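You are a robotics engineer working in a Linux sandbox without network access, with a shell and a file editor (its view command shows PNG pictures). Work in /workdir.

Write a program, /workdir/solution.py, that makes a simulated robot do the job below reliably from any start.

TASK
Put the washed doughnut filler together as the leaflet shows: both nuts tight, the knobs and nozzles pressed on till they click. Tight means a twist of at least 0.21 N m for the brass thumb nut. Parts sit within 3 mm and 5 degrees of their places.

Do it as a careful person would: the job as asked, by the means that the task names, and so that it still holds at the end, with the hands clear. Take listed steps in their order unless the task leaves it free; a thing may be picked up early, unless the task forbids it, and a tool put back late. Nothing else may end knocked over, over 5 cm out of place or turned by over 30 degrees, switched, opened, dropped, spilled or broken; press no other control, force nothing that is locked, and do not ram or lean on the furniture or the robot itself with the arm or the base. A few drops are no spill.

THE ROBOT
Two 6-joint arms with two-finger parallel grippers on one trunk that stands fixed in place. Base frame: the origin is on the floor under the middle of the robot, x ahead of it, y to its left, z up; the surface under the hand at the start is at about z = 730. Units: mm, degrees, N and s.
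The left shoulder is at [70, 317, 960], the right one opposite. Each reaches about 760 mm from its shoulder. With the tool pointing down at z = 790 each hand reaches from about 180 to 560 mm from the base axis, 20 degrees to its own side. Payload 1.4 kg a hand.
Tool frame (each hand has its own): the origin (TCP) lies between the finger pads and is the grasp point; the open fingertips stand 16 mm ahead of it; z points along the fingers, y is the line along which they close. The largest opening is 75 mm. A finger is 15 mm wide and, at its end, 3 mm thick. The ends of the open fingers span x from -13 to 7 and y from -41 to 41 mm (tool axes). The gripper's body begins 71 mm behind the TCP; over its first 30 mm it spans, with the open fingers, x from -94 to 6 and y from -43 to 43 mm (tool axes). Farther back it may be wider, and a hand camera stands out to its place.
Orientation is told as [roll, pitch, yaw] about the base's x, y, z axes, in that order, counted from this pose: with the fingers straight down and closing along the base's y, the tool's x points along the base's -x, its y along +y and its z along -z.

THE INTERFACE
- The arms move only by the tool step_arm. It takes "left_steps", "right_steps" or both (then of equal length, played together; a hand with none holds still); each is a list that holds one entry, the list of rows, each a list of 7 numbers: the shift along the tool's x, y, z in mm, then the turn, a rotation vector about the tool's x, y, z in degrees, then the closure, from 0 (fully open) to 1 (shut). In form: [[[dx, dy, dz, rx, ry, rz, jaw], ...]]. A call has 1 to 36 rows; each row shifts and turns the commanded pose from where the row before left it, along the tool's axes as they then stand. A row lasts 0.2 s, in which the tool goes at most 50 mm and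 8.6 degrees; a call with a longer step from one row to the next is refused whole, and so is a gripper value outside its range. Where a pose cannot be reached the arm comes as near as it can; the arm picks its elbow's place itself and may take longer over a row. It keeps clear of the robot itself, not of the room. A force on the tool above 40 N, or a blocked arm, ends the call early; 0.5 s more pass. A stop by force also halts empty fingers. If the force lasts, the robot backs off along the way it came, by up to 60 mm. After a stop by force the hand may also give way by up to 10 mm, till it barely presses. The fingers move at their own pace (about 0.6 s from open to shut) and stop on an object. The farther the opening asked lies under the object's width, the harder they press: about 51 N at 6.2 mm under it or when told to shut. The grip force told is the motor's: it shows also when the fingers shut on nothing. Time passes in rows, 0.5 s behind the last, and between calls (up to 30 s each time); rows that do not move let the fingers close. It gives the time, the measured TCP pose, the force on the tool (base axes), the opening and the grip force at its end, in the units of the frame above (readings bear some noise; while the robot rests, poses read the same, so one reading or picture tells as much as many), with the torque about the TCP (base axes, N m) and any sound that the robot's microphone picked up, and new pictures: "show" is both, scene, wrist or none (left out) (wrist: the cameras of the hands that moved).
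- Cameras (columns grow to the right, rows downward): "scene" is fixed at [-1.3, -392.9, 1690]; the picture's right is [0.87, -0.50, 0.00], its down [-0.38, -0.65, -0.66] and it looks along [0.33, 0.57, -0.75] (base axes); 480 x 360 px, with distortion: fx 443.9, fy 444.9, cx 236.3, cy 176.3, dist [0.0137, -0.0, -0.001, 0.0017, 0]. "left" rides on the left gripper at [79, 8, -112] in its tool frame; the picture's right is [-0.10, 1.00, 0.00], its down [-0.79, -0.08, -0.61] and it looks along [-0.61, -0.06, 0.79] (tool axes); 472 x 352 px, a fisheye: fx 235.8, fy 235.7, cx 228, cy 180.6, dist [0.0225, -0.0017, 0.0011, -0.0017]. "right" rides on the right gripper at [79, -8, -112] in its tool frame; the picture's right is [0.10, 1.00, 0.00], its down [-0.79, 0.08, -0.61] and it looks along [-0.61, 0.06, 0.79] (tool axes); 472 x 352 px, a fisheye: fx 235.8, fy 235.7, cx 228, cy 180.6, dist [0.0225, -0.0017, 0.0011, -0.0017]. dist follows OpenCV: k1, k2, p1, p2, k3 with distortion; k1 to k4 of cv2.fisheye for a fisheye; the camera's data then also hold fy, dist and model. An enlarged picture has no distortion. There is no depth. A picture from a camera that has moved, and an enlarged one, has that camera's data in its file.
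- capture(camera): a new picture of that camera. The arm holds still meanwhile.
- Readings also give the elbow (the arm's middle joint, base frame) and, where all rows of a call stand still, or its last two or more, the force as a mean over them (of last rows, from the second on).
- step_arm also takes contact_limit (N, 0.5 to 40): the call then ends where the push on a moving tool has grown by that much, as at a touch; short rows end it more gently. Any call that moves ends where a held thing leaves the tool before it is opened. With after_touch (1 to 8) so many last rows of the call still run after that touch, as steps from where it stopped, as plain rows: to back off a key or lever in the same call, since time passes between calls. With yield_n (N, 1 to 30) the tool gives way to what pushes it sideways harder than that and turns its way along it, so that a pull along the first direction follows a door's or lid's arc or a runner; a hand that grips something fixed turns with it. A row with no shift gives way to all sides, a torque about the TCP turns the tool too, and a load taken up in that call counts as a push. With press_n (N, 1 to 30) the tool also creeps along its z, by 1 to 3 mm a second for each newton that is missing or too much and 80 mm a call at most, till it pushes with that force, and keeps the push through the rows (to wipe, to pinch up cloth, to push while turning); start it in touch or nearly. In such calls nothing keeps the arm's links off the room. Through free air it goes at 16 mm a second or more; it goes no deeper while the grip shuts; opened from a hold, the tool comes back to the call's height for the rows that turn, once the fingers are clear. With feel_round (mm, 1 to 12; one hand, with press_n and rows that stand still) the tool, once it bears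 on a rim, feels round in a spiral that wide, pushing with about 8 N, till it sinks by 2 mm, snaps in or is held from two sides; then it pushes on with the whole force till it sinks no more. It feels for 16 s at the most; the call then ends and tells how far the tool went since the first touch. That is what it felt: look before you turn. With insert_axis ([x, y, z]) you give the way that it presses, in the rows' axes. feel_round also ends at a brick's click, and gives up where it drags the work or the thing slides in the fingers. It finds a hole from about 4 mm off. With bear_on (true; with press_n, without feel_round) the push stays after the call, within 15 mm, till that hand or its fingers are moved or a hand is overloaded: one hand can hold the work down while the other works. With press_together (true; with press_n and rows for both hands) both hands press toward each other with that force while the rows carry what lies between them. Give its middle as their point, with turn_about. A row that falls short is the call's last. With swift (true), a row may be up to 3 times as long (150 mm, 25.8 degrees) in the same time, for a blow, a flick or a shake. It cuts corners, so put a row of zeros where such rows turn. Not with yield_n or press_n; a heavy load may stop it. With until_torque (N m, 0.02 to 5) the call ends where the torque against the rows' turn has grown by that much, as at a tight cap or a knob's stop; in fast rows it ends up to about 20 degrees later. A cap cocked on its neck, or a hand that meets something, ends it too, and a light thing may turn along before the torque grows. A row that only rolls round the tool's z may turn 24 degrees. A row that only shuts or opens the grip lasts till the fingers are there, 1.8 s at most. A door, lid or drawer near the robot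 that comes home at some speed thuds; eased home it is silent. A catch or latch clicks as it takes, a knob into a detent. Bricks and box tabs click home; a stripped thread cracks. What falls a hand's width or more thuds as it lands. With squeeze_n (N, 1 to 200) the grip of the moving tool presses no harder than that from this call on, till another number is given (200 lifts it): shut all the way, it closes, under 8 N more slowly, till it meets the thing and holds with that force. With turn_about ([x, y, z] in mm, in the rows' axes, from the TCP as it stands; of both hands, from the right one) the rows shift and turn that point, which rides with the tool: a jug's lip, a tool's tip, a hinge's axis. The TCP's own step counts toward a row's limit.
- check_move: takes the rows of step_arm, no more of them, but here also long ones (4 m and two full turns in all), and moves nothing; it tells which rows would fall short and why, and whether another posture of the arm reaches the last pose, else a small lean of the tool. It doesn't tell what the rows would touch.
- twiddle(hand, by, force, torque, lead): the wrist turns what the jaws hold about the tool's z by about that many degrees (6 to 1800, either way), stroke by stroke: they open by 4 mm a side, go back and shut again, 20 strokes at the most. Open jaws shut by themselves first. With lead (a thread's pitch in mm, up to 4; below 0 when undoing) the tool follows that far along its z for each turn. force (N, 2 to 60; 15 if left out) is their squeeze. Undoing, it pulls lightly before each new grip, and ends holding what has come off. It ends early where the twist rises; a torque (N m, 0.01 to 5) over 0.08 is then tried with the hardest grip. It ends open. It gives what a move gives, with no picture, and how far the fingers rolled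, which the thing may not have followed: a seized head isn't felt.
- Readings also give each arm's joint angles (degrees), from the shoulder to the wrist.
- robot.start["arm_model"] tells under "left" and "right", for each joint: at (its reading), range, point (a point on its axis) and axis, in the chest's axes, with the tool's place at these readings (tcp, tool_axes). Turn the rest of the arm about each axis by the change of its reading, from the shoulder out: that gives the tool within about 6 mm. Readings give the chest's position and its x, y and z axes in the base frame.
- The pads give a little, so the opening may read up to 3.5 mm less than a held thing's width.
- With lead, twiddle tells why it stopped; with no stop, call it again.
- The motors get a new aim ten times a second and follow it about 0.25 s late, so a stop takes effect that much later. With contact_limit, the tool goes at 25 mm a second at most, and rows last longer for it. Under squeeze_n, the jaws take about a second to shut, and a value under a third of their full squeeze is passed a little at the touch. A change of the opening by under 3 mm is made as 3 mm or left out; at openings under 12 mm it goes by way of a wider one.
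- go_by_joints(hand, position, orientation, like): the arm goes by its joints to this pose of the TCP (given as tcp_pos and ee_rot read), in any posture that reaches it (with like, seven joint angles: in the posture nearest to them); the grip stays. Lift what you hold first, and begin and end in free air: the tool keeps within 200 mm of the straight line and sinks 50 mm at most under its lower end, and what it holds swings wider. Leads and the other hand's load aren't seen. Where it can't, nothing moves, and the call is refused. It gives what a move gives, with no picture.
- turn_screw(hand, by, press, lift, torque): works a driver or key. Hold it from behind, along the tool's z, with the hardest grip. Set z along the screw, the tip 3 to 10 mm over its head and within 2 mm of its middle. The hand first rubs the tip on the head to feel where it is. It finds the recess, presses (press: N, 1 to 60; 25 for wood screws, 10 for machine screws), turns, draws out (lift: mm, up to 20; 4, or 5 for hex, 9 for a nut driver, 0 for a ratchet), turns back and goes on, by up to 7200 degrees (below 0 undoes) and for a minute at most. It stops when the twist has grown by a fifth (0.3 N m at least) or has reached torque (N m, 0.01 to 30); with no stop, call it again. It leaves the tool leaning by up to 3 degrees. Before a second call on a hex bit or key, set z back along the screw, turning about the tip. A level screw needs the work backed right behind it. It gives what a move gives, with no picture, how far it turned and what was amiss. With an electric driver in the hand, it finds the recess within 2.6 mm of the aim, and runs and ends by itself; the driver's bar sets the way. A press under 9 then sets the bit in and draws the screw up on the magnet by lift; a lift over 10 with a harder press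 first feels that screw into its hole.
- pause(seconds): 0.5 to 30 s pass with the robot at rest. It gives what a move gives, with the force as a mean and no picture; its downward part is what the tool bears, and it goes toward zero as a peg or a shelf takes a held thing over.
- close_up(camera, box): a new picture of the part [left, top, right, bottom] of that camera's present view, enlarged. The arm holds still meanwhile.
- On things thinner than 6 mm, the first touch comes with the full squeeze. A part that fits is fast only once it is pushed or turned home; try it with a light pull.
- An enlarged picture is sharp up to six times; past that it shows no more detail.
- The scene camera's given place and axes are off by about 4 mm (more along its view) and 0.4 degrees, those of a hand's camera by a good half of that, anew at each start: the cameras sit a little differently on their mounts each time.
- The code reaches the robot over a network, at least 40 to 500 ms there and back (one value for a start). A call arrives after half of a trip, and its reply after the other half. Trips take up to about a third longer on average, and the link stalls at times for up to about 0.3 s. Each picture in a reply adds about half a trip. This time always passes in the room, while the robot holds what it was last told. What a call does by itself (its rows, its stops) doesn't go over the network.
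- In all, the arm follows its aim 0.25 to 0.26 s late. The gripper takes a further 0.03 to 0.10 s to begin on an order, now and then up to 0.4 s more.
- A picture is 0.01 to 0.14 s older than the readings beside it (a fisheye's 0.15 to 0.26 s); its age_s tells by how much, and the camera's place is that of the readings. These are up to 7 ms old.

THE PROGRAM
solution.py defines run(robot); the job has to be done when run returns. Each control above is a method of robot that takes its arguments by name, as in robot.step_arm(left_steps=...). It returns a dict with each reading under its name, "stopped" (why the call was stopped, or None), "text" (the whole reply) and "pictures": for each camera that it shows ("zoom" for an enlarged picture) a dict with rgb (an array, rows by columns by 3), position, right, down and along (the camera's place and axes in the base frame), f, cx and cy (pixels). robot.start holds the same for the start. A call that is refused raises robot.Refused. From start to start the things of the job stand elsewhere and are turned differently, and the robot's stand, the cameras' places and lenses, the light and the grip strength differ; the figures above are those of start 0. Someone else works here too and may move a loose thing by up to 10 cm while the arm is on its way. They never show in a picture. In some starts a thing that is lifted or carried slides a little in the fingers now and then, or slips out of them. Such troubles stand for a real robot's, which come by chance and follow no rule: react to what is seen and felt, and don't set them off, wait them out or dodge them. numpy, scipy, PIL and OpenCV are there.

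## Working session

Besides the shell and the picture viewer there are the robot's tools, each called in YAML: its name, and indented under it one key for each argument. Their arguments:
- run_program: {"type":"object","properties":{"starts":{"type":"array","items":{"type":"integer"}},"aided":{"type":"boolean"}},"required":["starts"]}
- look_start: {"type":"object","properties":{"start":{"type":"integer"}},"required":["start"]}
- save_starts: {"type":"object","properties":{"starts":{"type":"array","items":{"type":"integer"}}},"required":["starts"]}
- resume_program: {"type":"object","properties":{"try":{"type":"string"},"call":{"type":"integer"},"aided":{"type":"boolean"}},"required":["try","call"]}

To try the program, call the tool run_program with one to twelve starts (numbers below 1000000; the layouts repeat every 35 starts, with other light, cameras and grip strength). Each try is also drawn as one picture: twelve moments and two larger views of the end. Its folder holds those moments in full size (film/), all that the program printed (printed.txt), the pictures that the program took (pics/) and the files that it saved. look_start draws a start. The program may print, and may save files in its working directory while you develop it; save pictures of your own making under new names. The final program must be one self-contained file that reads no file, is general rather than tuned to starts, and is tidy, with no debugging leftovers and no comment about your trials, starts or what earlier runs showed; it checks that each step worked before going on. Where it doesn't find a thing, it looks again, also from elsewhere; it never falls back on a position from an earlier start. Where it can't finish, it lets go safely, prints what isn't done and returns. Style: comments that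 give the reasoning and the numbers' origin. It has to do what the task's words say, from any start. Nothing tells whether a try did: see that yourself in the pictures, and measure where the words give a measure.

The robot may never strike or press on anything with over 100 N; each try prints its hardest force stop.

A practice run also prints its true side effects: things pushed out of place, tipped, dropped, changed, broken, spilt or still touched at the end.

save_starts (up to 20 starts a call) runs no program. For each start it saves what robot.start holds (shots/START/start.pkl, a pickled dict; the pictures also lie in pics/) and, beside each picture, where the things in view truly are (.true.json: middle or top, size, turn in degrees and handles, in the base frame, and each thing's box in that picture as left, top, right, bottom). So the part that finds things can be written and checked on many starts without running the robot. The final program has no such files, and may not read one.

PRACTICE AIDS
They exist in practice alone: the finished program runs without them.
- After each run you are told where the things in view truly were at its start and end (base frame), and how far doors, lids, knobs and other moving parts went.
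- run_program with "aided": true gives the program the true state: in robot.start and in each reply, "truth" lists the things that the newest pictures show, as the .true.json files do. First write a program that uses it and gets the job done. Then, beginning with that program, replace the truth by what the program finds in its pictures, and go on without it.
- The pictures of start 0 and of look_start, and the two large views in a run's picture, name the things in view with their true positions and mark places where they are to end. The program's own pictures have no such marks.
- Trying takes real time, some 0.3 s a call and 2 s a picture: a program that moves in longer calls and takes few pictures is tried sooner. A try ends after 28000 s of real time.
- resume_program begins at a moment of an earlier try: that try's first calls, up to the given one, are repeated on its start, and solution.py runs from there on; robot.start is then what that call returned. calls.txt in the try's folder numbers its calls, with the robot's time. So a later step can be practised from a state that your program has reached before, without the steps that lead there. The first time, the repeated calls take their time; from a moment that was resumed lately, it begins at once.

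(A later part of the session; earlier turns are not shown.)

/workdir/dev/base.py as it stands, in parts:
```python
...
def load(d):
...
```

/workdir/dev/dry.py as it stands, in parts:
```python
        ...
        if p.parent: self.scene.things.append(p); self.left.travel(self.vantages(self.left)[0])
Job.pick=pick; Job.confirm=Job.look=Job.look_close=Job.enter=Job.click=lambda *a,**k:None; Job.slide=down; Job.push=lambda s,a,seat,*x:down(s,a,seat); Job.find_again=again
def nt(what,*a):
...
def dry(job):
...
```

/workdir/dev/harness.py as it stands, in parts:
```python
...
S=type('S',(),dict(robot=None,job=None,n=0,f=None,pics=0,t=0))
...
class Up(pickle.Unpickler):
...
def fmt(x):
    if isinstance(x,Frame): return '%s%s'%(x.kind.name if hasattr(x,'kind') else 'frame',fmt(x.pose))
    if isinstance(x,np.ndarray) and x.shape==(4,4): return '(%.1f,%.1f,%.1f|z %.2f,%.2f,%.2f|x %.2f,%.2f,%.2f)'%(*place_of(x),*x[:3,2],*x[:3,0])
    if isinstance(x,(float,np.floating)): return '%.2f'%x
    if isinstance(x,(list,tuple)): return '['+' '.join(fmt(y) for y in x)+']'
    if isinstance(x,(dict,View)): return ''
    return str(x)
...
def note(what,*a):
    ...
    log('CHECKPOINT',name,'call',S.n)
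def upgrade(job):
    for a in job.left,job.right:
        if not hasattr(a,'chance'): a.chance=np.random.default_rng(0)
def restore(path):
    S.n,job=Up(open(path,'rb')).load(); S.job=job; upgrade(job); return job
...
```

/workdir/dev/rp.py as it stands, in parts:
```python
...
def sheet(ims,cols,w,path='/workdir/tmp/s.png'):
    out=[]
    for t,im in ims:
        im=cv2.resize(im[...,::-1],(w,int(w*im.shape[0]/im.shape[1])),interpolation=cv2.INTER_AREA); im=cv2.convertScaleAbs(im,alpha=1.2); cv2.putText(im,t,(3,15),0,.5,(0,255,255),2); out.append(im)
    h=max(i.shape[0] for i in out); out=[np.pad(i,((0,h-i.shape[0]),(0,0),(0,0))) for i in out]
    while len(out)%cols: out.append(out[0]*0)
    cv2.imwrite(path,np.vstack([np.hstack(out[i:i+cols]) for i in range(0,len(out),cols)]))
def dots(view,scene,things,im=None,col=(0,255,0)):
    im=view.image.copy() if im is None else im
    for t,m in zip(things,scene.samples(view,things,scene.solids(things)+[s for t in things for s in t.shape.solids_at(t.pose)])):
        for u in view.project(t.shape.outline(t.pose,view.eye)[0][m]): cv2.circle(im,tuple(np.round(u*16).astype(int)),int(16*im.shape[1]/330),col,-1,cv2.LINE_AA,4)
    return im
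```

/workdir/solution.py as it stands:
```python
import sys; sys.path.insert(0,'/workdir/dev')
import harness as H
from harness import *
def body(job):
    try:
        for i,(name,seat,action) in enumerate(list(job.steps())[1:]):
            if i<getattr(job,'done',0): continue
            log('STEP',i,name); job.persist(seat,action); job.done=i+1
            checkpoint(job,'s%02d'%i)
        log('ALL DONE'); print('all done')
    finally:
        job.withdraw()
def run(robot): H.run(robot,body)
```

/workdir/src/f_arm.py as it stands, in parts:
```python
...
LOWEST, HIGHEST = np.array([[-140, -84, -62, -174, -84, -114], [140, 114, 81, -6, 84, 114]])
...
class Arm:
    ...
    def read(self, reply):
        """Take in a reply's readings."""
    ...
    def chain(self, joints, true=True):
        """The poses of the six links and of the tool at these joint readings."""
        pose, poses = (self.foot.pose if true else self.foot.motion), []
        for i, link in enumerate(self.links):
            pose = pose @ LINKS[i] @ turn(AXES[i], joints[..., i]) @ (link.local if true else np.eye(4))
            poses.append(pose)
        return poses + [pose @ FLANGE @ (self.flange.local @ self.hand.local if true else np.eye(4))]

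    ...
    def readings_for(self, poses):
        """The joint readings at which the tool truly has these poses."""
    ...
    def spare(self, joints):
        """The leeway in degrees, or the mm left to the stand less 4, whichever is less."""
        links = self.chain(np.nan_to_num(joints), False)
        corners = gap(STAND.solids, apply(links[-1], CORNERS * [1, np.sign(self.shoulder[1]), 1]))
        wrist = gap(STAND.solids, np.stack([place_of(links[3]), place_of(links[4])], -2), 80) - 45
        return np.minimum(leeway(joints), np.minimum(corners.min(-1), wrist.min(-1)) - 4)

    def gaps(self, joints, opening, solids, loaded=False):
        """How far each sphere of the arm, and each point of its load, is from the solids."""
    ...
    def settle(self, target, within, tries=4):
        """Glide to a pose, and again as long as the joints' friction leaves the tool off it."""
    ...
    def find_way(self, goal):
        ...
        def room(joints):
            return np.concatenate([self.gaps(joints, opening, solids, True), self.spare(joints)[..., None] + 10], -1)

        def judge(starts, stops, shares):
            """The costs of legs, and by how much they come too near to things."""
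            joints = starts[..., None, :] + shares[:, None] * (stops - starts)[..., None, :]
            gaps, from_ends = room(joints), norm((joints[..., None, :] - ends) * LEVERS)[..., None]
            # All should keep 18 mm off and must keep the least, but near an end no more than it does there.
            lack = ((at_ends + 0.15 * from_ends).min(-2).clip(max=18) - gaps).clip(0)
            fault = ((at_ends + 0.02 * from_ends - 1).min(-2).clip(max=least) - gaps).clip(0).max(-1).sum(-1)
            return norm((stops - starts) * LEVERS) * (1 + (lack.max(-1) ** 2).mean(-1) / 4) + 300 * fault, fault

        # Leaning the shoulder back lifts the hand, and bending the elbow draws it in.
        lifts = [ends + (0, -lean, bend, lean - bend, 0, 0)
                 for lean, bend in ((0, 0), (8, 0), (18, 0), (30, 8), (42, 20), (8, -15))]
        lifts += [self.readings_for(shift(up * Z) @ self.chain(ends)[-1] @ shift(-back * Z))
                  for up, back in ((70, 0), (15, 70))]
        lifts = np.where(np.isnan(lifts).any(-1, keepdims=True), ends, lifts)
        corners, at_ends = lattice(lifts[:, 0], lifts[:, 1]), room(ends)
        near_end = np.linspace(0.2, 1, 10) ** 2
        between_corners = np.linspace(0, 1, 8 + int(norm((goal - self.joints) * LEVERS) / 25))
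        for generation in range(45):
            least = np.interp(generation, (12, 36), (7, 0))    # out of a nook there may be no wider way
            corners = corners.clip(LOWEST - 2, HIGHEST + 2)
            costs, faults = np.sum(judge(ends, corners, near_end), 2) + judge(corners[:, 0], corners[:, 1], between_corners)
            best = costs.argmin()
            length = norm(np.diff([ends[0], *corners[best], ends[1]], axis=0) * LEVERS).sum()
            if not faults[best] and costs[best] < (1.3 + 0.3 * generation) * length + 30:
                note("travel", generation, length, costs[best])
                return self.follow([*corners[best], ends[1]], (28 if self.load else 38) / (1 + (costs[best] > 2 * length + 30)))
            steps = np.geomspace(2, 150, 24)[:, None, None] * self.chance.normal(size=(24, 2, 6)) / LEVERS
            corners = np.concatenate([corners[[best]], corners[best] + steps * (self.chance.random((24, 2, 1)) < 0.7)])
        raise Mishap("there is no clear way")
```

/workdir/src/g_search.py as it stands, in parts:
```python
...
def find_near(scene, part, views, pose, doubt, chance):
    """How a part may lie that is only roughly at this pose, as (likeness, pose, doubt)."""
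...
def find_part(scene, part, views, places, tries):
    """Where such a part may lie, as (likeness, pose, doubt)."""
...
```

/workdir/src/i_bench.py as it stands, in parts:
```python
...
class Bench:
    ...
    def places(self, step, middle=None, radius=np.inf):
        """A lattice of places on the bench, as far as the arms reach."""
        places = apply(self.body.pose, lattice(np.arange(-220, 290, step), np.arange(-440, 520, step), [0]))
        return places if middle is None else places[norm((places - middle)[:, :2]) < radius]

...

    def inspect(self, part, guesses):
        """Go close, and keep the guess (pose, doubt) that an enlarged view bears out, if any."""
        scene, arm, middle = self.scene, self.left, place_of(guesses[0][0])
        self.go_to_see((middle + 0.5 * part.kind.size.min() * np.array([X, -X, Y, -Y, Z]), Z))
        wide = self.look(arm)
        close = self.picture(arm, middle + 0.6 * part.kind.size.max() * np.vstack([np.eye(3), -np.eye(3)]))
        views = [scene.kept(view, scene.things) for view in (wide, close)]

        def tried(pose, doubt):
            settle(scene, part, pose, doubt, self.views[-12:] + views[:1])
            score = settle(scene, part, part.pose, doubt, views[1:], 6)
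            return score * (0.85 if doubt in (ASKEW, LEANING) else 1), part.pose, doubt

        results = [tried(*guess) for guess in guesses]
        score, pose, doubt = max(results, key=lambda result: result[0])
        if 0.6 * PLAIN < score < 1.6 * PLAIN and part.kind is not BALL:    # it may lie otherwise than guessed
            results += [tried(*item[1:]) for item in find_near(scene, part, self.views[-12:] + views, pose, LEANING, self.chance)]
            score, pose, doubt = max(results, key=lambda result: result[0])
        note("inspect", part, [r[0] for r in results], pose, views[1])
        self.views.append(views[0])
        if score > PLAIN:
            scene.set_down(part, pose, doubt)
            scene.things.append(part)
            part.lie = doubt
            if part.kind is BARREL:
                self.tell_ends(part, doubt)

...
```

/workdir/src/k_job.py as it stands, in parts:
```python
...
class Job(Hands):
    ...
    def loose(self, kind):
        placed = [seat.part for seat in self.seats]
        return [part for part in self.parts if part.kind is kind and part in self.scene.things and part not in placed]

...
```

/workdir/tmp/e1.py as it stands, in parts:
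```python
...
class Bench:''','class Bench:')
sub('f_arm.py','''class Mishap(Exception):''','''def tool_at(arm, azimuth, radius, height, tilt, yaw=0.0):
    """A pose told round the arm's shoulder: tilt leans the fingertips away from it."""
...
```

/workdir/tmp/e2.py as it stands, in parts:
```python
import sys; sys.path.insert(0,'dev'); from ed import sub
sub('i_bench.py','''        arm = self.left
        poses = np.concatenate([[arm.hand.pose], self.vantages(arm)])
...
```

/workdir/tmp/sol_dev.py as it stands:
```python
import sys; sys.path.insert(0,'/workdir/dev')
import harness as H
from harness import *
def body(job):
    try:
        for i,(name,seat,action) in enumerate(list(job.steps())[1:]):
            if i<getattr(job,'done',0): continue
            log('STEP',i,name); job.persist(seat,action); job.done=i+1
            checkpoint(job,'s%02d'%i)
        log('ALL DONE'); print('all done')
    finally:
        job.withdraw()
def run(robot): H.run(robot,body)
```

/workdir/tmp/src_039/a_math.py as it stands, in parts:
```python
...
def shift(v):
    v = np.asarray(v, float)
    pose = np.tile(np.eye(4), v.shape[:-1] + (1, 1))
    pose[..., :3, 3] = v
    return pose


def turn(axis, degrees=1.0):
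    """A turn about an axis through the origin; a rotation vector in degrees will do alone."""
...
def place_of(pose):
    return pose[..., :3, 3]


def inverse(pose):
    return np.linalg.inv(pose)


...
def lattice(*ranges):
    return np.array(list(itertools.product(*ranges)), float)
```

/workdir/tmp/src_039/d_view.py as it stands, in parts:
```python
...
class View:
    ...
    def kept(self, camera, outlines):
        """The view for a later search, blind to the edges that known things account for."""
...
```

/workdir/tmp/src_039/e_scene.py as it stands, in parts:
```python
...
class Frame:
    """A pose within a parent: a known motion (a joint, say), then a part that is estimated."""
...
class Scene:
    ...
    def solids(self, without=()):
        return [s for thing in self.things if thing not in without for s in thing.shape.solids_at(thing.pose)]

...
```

```bash
cd /workdir; cat > tmp/e3.py <<'EOF'
import sys; sys.path.insert(0,'dev'); from ed import sub
sub('i_bench.py','''        views = [scene.kept(view, scene.things) for view in (wide, close)]

        def tried(pose, doubt):
            settle(scene, part, pose, doubt, self.views[-12:] + views[:1])
            score = settle(scene, part, part.pose, doubt, views[1:], 6)
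            return score * (0.85 if doubt in (ASKEW, LEANING) else 1), part.pose, doubt

        results = [tried(*guess) for guess in guesses]
        score, pose, doubt = max(results, key=lambda result: result[0])
        if 0.6 * PLAIN < score < 1.6 * PLAIN and part.kind is not BALL:    # it may lie otherwise than guessed
            results += [tried(*item[1:]) for item in find_near(scene, part, self.views[-12:] + views, pose, LEANING, self.chance)]
            score, pose, doubt = max(results, key=lambda result: result[0])
        note("inspect", part, [r[0] for r in results], pose, views[1])
        self.views.append(views[0])
        if score > PLAIN:
''','''        self.views.append(scene.kept(wide, scene.things))
        score, pose, doubt = self.best_fit(part, guesses, scene.kept(close, scene.things))
        if score > PLAIN:
''')
sub('i_bench.py','''    def inspect(self, part, guesses):''','''    def best_fit(self, part, guesses, close):
        """How a part lies, as (likeness, pose, doubt), by an enlarged view and by guesses (pose, doubt)."""
        scene, views, results = self.scene, self.views[-12:], []

        def best_with(guesses):
            for pose, doubt in guesses:
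                settle(scene, part, pose, doubt, views)
                score = settle(scene, part, part.pose, doubt, [close], 6)
                results.append((score * (0.85 if doubt in (ASKEW, LEANING) else 1), part.pose, doubt))
            return max(results, key=lambda result: result[0])

        score, pose, doubt = best_with(guesses)
        if 0.3 * PLAIN < score < 1.6 * PLAIN and part.kind is not BALL:    # it may lie otherwise than guessed
            found = find_part(scene, part, [views[-1], close], self.places(3, place_of(guesses[0][0]), 24), 2)
            score, pose, doubt = best_with(item[1:] for item in found)
        if 0.6 * PLAIN < score < 1.6 * PLAIN and part.kind is not BALL:
            found = find_near(scene, part, views + [close], pose, LEANING, self.chance)
            score, pose, doubt = best_with(item[1:] for item in found)
        if score > 0.6 * PLAIN and part.kind in (NUT, KNOB):    # or the other way round, with its rim where it is
            score, pose, doubt = best_with((pose @ shift(z * Z) @ turn(X, 180), doubt) for z in (0, 5))
        note("inspect", part, [r[0] for r in results], pose, close)
        return score, pose, doubt

    def inspect(self, part, guesses):''')
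EOF
python tmp/e3.py
cat > tmp/t18.py <<'EOF'
import sys; sys.path.insert(0,'/workdir/dev')
import harness as H
from harness import *
import rp
ims=[]
def nt(what,*a):
    if what=='inspect':
        print(name,a[0].kind.name,fmt(a[1]),fmt(inverse(job.body.pose)@a[2])[:44],'%.1f'%(time.process_time()-t))
        ims.append((name,rp.dots(a[-1],job.scene,[Frame(None,a[2],None,a[0].shape)])))
H.note=nt
for p in sorted(glob.glob('/workdir/tmp/insp/'+sys.argv[1])):
    job,part,guesses,views=Up(open(p,'rb')).load(); S.job=job; name=p.split('start')[1][:-4]
    if part.kind.name not in sys.argv[2:]: continue
    job.views.append(views[0]); t=time.process_time()
    job.best_fit(part,guesses,views[1])
rp.sheet(ims[:12],4,300)
EOF
python tmp/t18.py '*' nut
```

```text
13_45 nut [0.48 0.48 0.48 0.49 0.31 0.30] (-144.3,-115.6,8.2|z 0.01,0.00,1.00|x 1.00,- 0.5
13_48 nut [0.43 0.43 0.43 0.43 0.18 0.27] (-68.0,-43.3,8.4|z 0.01,-0.00,1.00|x 1.00,-0 0.5
18_45 nut [0.46 0.46 0.46 0.46 0.35 0.28] (-66.2,9.7,8.1|z 0.00,0.01,1.00|x 1.00,0.00, 0.3
18_48 nut [0.52 0.52 0.52 0.52 0.05 0.33] (-181.9,-39.1,8.9|z -0.00,-0.01,1.00|x 1.00, 0.6
38_363 nut [0.07 0.09 0.01 0.03 0.13 0.45 0.13 0.13 0.19 0.30] (-132.9,-142.1,14.9|z -0.02,-1.00,-0.01|x -0 0.9
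38_45 nut [0.54 0.06 0.06 0.33 0.09 0.33] (94.6,-184.4,13.9|z 0.80,0.60,-0.01|x -0.01, 0.4
38_48 nut [0.34 0.08 0.08 0.05 0.15 0.41] (59.7,-146.6,13.8|z 0.08,-1.00,0.00|x -0.00, 0.5
8_45 nut [0.55 0.55 0.55 0.55 0.09 0.35] (157.1,-135.4,6.4|z 0.00,0.00,1.00|x 1.00,0. 0.5
8_48 nut [0.21 0.20 0.24 0.16 0.14 0.09 0.50 0.11 0.16 0.14 0.27 0.16 0.28 0.29] (65.1,-112.6,12.8|z 0.29,0.06,0.96|x 0.69,0. 1.3
```

View /workdir/tmp/s.png

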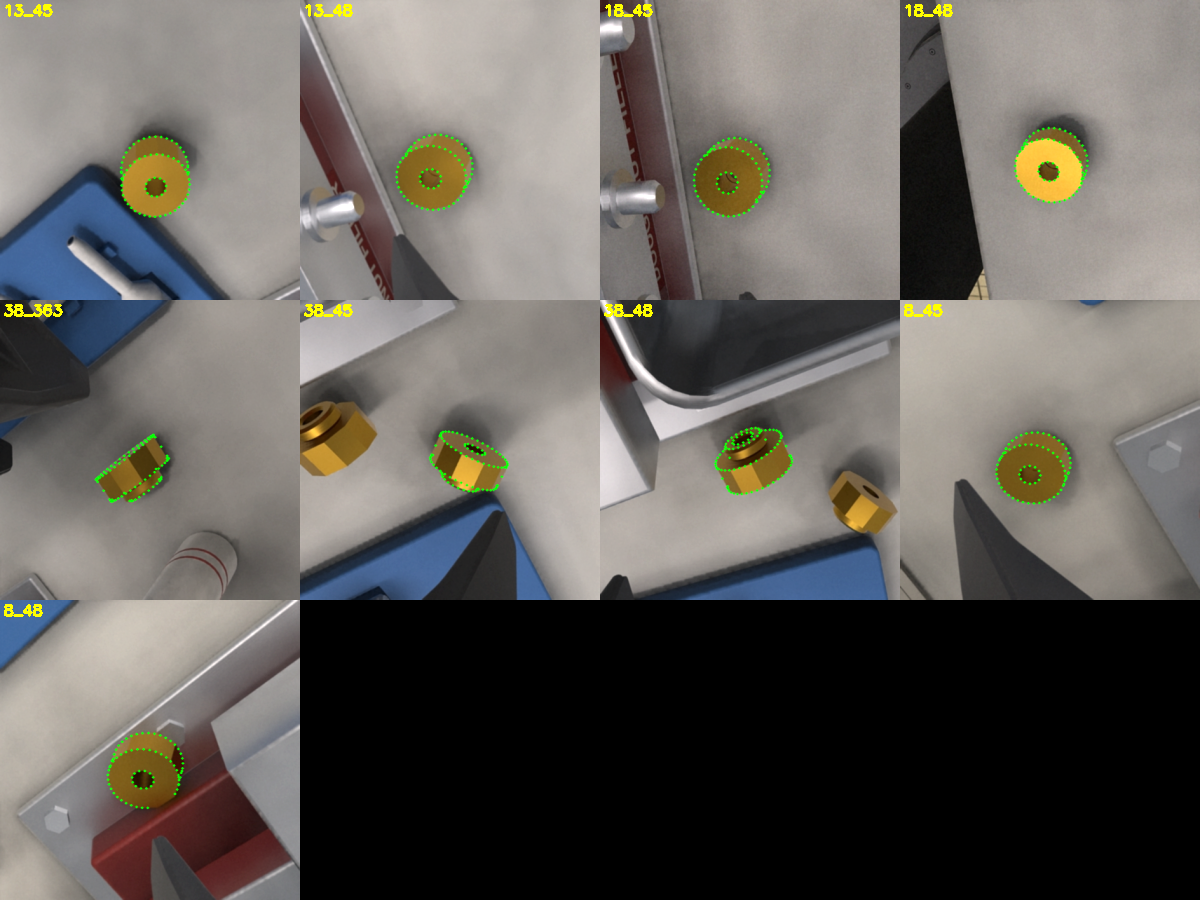

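```bash
cd /workdir; python - <<'EOF'
import re
s=open('dev/harness.py').read()
s=s.replace("def upgrade(job):\n","def upgrade(job):\n    job.left.other,job.right.other=job.right,job.left\n")
open('dev/harness.py','w').write(s)
s=open('dev/dry.py').read()
s=s.replace("Job.confirm=Job.look=Job.look_close=","Job.look_close=lambda *a:1; Job.confirm=Job.look=")
open('dev/dry.py','w').write(s)
EOF
(timeout 500 python dev/dry.py '039_start1*' > tmp/o1.txt 2>&1 & timeout 500 python dev/dry.py '039_start[2-9]*' > tmp/o2.txt 2>&1; wait); cat tmp/o1.txt tmp/o2.txt; cmp solution.py tmp/sol_dev.py
```

```text
039_start11 x428  bal:1 1 2 bar:0 0 5 pla:0 nut:1 [room ][push 30][push 30]2 pis:3 3 3 bar:4 kno:0 0 0 noz:2 6>2 5>2 | gen 0.3 max 3 len 494 41s
039_start12 x416  bal:1 1 2 bar:0 0 0 pla:0 nut:2 2 pis:3 3 3 bar:6 kno:0 0 0 noz:2 2 2 | gen 0.3 max 3 len 534 19s
039_start13 x417  bal:1 2 4 bar:0 1 1 pla:0 nut:0 1 pis:3 3 3 bar:3 kno:0 0 0 noz:8>3 8>3 9>3 | gen 0.4 max 11 len 586 49s
039_start14 x429  bal:1 1 2 bar:0 0 1 pla:0 nut:0 0 pis:3 3 3 bar:4 kno:0 0 0 noz:2 6>2 6>2 | gen 0.1 max 2 len 481 31s
039_start16 x424  bal:1 1 2 bar:0 0 1 pla:0 nut:3 [room ][push 130][push 130][push 105][push 80][push 55]5 pis:3 3 3 bar:3 kno:0 0 0 noz:2 2 2 | gen 0.4 max 4 len 583 29s
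039_start17 x419  bal:1 1 3 bar:0 0 1 pla:0 nut:0 0 pis:3 3 3 bar:5 kno:0 0 0 noz:2 2 2 | gen 0.2 max 2 len 551 18s
039_start18 x435  bal:1 1 [room 1piston]3>2 bar:0 0 1 pla:0 nut:0 3 pis:3 3 3 bar:7 kno:0 0 0 noz:2 2 4 | gen 0.3 max 3 len 514 21s
039_start2 x406  bal:1 1 [room ][push 30][push 30][room 1piston]3>1 bar:0 0 1 pla:0 nut:0 3 pis:3 3 3 bar:3 kno:0 0 0 noz:2 6>2 6>2 | gen 0.2 max 2 len 522 39s
039_start38 x481  bal:1 1 [room 2piston]4>[room 1piston]4>4 bar:0 1 1 pla:0 nut:9>2 10r>3 pis:3 3 4 bar:6 kno:0 0 0 noz:2 2 3 | gen 0.1 max 2 len 525 36s
039_start39 x395  bal:1 1 1 bar:0 1 1 pla:0 nut:0 0 pis:3 3 3 bar:7 kno:0 0 0 noz:3 7>4 7>3 | gen 0.2 max 2 len 491 31s
039_start45 x371  bal:1 1 1 bar:0 0 0!!there is no clear way[ 49. 136.  46.] pla:0 nut:0 0 pis:3 3 3 bar:3 kno:0 0 0 noz:6 9>5 7>4 | gen 0.2 max 3 len 509 35s
039_start8 x353  bal:1 1 [room 1barrel]3>2 bar:0 0 0 pla:0 nut:1 16r>0 pis:3 3 3 bar:6 kno:0 0 0 noz:5 11>5 9>5 | gen 0.3 max 3 len 513 42s
```

```bash
cd /workdir; cat > tmp/t19.py <<'EOF'
import sys; sys.path.insert(0,'/workdir/dev'); sys.argv=['x']
from dry import *
job=restore(glob.glob('/workdir/runs/039_start45/ck_prepared.pkl')[0])
orig=Arm.find_way
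def fw(self,goal):
    try: return orig(self,goal)
    except Mishap:
        sol=self.scene.solids([self.load]); B=inverse(job.body.pose)
        print('load',fmt(B@self.load.pose),'tool',fmt(B@self.hand.pose))
        for j in self.joints,goal:
            g=self.gaps(j,self.opening,sol,True); i=np.argsort(g)[:6]; print(j,len(HAND),i,g[i],self.spare(j))
        print('goal',fmt(B@self.chain(goal)[-1]))
        for up in 5,10,20,30,50,70:
            j=self.readings_for(shift(up*Z)@self.hand.pose); g=self.gaps(j,self.opening,sol,True); i=np.argsort(g)[:4]; print(up,j,i,g[i],self.spare(j))
        raise SystemExit
Arm.find_way=fw
for p in job.loose(BARREL): print(fmt(inverse(job.body.pose)@p.pose),p.lie)
dry(job)
EOF
python tmp/t19.py
```

```text
(109.6,169.1,31.2|z -0.02,-0.00,1.00|x 1.00,0.01,0.02) (3, 3, 1, 1, 1, 8)
(-104.6,-107.5,30.8|z -0.00,0.01,1.00|x 1.00,0.00,0.00) (3, 3, 1, 1, 1, 8)
(49.4,136.3,35.8|z 0.00,0.37,0.93|x 0.00,0.93,-0.37) (4, 4, 4, 10, 10, 10)
load (49.4,136.3,45.8|z 0.00,0.37,0.93|x 0.00,0.93,-0.37) tool (49.4,139.3,68.7|z -0.00,-0.03,-1.00|x -0.00,-1.00,0.03)
[ 24.62  38.48   6.46 -44.58  -1.27  64.57] 117 [ 48  40  49 129 132 140] [-2.04 -0.11  1.25  1.55  1.78  2.27] 26.0
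[-17.02  11.2   26.17 -47.41  16.79  59.87] 117 [136 128 144 122 121 123] [10. 10. 11. 14. 14. 14.] 26.0
goal (-3.9,-58.9,143.5|z 0.24,0.24,-0.94|x -0.66,-0.66,-0.34)
5 [ 24.62  37.92   6.12 -43.68  -1.27  64.58] [ 48  40 132  49] [-1.26 -0.14  1.78  1.89] 26.0
10 [ 24.61  37.37   5.76 -42.78  -1.27  64.58] [ 40 124 132  48] [-0.17  1.75  1.77  2.08] 26.0
20 [ 24.6   36.33   4.97 -40.94  -1.28  64.58] [124 132 140 123] [1.74 1.76 2.25 3.  ] 26.0
30 [ 24.6   35.34   4.09 -39.07  -1.29  64.59] [124 132 140 123] [1.73 1.75 2.24 3.  ] 26.0
50 [ 24.58  33.55   2.06 -35.25  -1.3   64.6 ] [124 123 132 131] [1.7  2.99 7.46 8.22] 26.0
70 [ 24.57  32.03  -0.34 -31.33  -1.32  64.61] [123 124 137 122] [11.81 15.91 16.32 17.08] 25.334310646145866
```

```bash
cd /workdir; cat > tmp/e4.py <<'EOF'
import sys; sys.path.insert(0,'dev'); from ed import sub
sub('f_arm.py','''        corners, at_ends = lattice(lifts[:, 0], lifts[:, 1]), room(ends)
        near_end = np.linspace(0.2, 1, 10) ** 2
''','''        at_ends, near_end = room(ends), np.linspace(0.2, 1, 10) ** 2
''')
sub('f_arm.py','''        for generation in range(45):
            least = np.interp(generation, (12, 36), (7, 0))    # out of a nook there may be no wider way
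            corners = corners.clip(LOWEST - 2, HIGHEST + 2)
''','''        for least, generation in itertools.product((7, 3, 0), range(20)):    # out of a nook there is no wide way
            if not generation:
                corners = lattice(lifts[:, 0], lifts[:, 1])
            corners = corners.clip(LOWEST - 2, HIGHEST + 2)
''')
sub('f_arm.py','''            if not faults[best] and costs[best] < (1.3 + 0.3 * generation) * length + 30:
                note("travel", generation, length, costs[best])
''','''            if not faults[best] and (costs[best] < (1.3 + 0.3 * generation) * length + 30 or generation > 15):
                note("travel", generation + 20 * (7 - least), length, costs[best])
''')
EOF
python tmp/e4.py; timeout 500 python dev/dry.py '039_start45' -v 2>&1 | grep -e travel -e start45 | awk '$2>5'
```

```text
039_start45 x371  bal:1 1 1 bar:0 0 0!!there is no clear way[ 49. 136.  46.] pla:0 nut:0 0 pis:3 3 3 bar:3 kno:0 0 0 noz:6 9>5 7>4 | gen 0.2 max 2 len 517 33s
```

```bash
cd /workdir; cat >> tmp/t19.py <<'EOF'
EOF
python - <<'EOF'
s=open('/workdir/tmp/t19.py').read()
s=s.replace("    except Mishap:\n","""    except Mishap:
        tb=sys.exc_info()[2].tb_next.tb_frame.f_locals
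        c=tb['corners'][0]; e=tb['ends']; print('corners',c, tb['faults'][tb['best']],tb['costs'][tb['best']],tb['length'])
        print(tb['judge'](e,c,tb['near_end']),tb['judge'](c[0],c[1],tb['between_corners']))
        L=tb['lifts']; print(np.array([np.ravel(tb['judge'](e,l,tb['near_end'])) for l in L]))
        for sh in tb['near_end']:
            j=e[0]+sh*(L[6,0]-e[0]); g=tb['room'](j); f=np.minimum(tb['at_ends'][0]-1,0)-g; print(sh,f.argmax(),f.max(),g[f.argmax()])
""")
open('/workdir/tmp/t19.py','w').write(s)
EOF
python tmp/t19.py | head -30
```

```text
(109.6,169.1,31.2|z -0.02,-0.00,1.00|x 1.00,0.01,0.02) (3, 3, 1, 1, 1, 8)
(-104.6,-107.5,30.8|z -0.00,0.01,1.00|x 1.00,0.00,0.00) (3, 3, 1, 1, 1, 8)
(49.4,136.3,35.8|z 0.00,0.37,0.93|x 0.00,0.93,-0.37) (4, 4, 4, 10, 10, 10)
corners [[ 23.88  26.18  -4.44 -22.22  -2.32 102.48]
 [-20.4  -17.31  29.92 -35.74  12.45  28.29]] 0.08234199325726388 1552.2703078591953 821.0056704241091
(array([865.95, 214.01]), array([0.08, 0.  ])) (np.float64(472.3035379075822), np.float64(0.0))
[[    0.       0.       0.       0.  ]
 [11794.84   113.24    27.13     0.  ]
 [15607.72   215.5     22.19     0.  ]
 [27642.92   320.74    30.73     0.  ]
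 [40230.07   429.32    40.43     0.  ]
 [ 2247.9    214.29     2.       0.  ]
 [ 1781.65   270.78     0.13     0.  ]
 [ 1867.     304.79     0.84     0.  ]]
0.04000000000000001 40 -0.7127206615010202 -0.3950417903760082
0.0834567901234568 40 -0.42534278857556984 -0.6824196633014585
0.14271604938271604 40 -0.075153013335715 -1.0326094385413134
0.2177777777777778 40 -0.3544137962506104 -0.753348655626418
0.308641975308642 32 -2.505364134997789 2.505364134997789
0.4153086419753087 124 -3.286181452551496 3.286181452551496
0.5377777777777779 124 -3.319111356487703 3.319111356487703
0.6760493827160493 124 -3.1232272146112976 3.1232272146112976
0.8301234567901237 123 -3.471782135678125 3.471782135678125
1.0 123 -11.807298191940113 11.807298191940113
load (49.4,136.3,45.8|z 0.00,0.37,0.93|x 0.00,0.93,-0.37) tool (49.4,139.3,68.7|z -0.00,-0.03,-1.00|x -0.00,-1.00,0.03)
[ 24.62  38.48   6.46 -44.58  -1.27  64.57] 117 [ 48  40  49 129 132 140] [-2.04 -0.11  1.25  1.55  1.78  2.27] 26.0
[-17.02  11.2   26.17 -47.41  16.79  59.87] 117 [136 128 144 122 121 123] [10. 10. 11. 14. 14. 14.] 26.0
goal (-3.9,-58.9,143.5|z 0.24,0.24,-0.94|x -0.66,-0.66,-0.34)
5 [ 24.62  37.92   6.12 -43.68  -1.27  64.58] [ 48  40 132  49] [-1.26 -0.14  1.78  1.89] 26.0
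10 [ 24.61  37.37   5.76 -42.78  -1.27  64.58] [ 40 124 132  48] [-0.17  1.75  1.77  2.08] 26.0
```

```bash
cd /workdir; cat > tmp/e4.py <<'EOF'
import sys; sys.path.insert(0,'dev'); from ed import sub
sub('f_arm.py','''            fault = ((at_ends + 0.02 * from_ends - 1).min(-2).clip(max=least) - gaps).clip(0).max(-1).sum(-1)
''','''            fault = ((at_ends + 0.02 * from_ends - slack).min(-2).clip(max=least) - gaps).clip(0).max(-1).sum(-1)
''')
sub('f_arm.py','''        for least, generation in itertools.product((7, 3, 0), range(20)):    # out of a nook there is no wide way
''','''        # Out of a nook there is no wide way, so narrower ones are allowed by and by.
        for (least, slack), generation in itertools.product([(7, 1), (3, 2), (1, 3), (0, 5)], range(20)):
''')
EOF
python tmp/e4.py; timeout 500 python dev/dry.py '039_start45' -v 2>&1 | grep -e travel -e start45 | awk '$2>5'
```

```text
    travel 96 761.20 1234.87
039_start45 x371  bal:1 1 1 bar:0 0 0 pla:0 nut:0 0 pis:3 3 3 bar:3 kno:0 0 0 noz:6 9>5 7>4 | gen 2.3 max 96 len 511 36s
```

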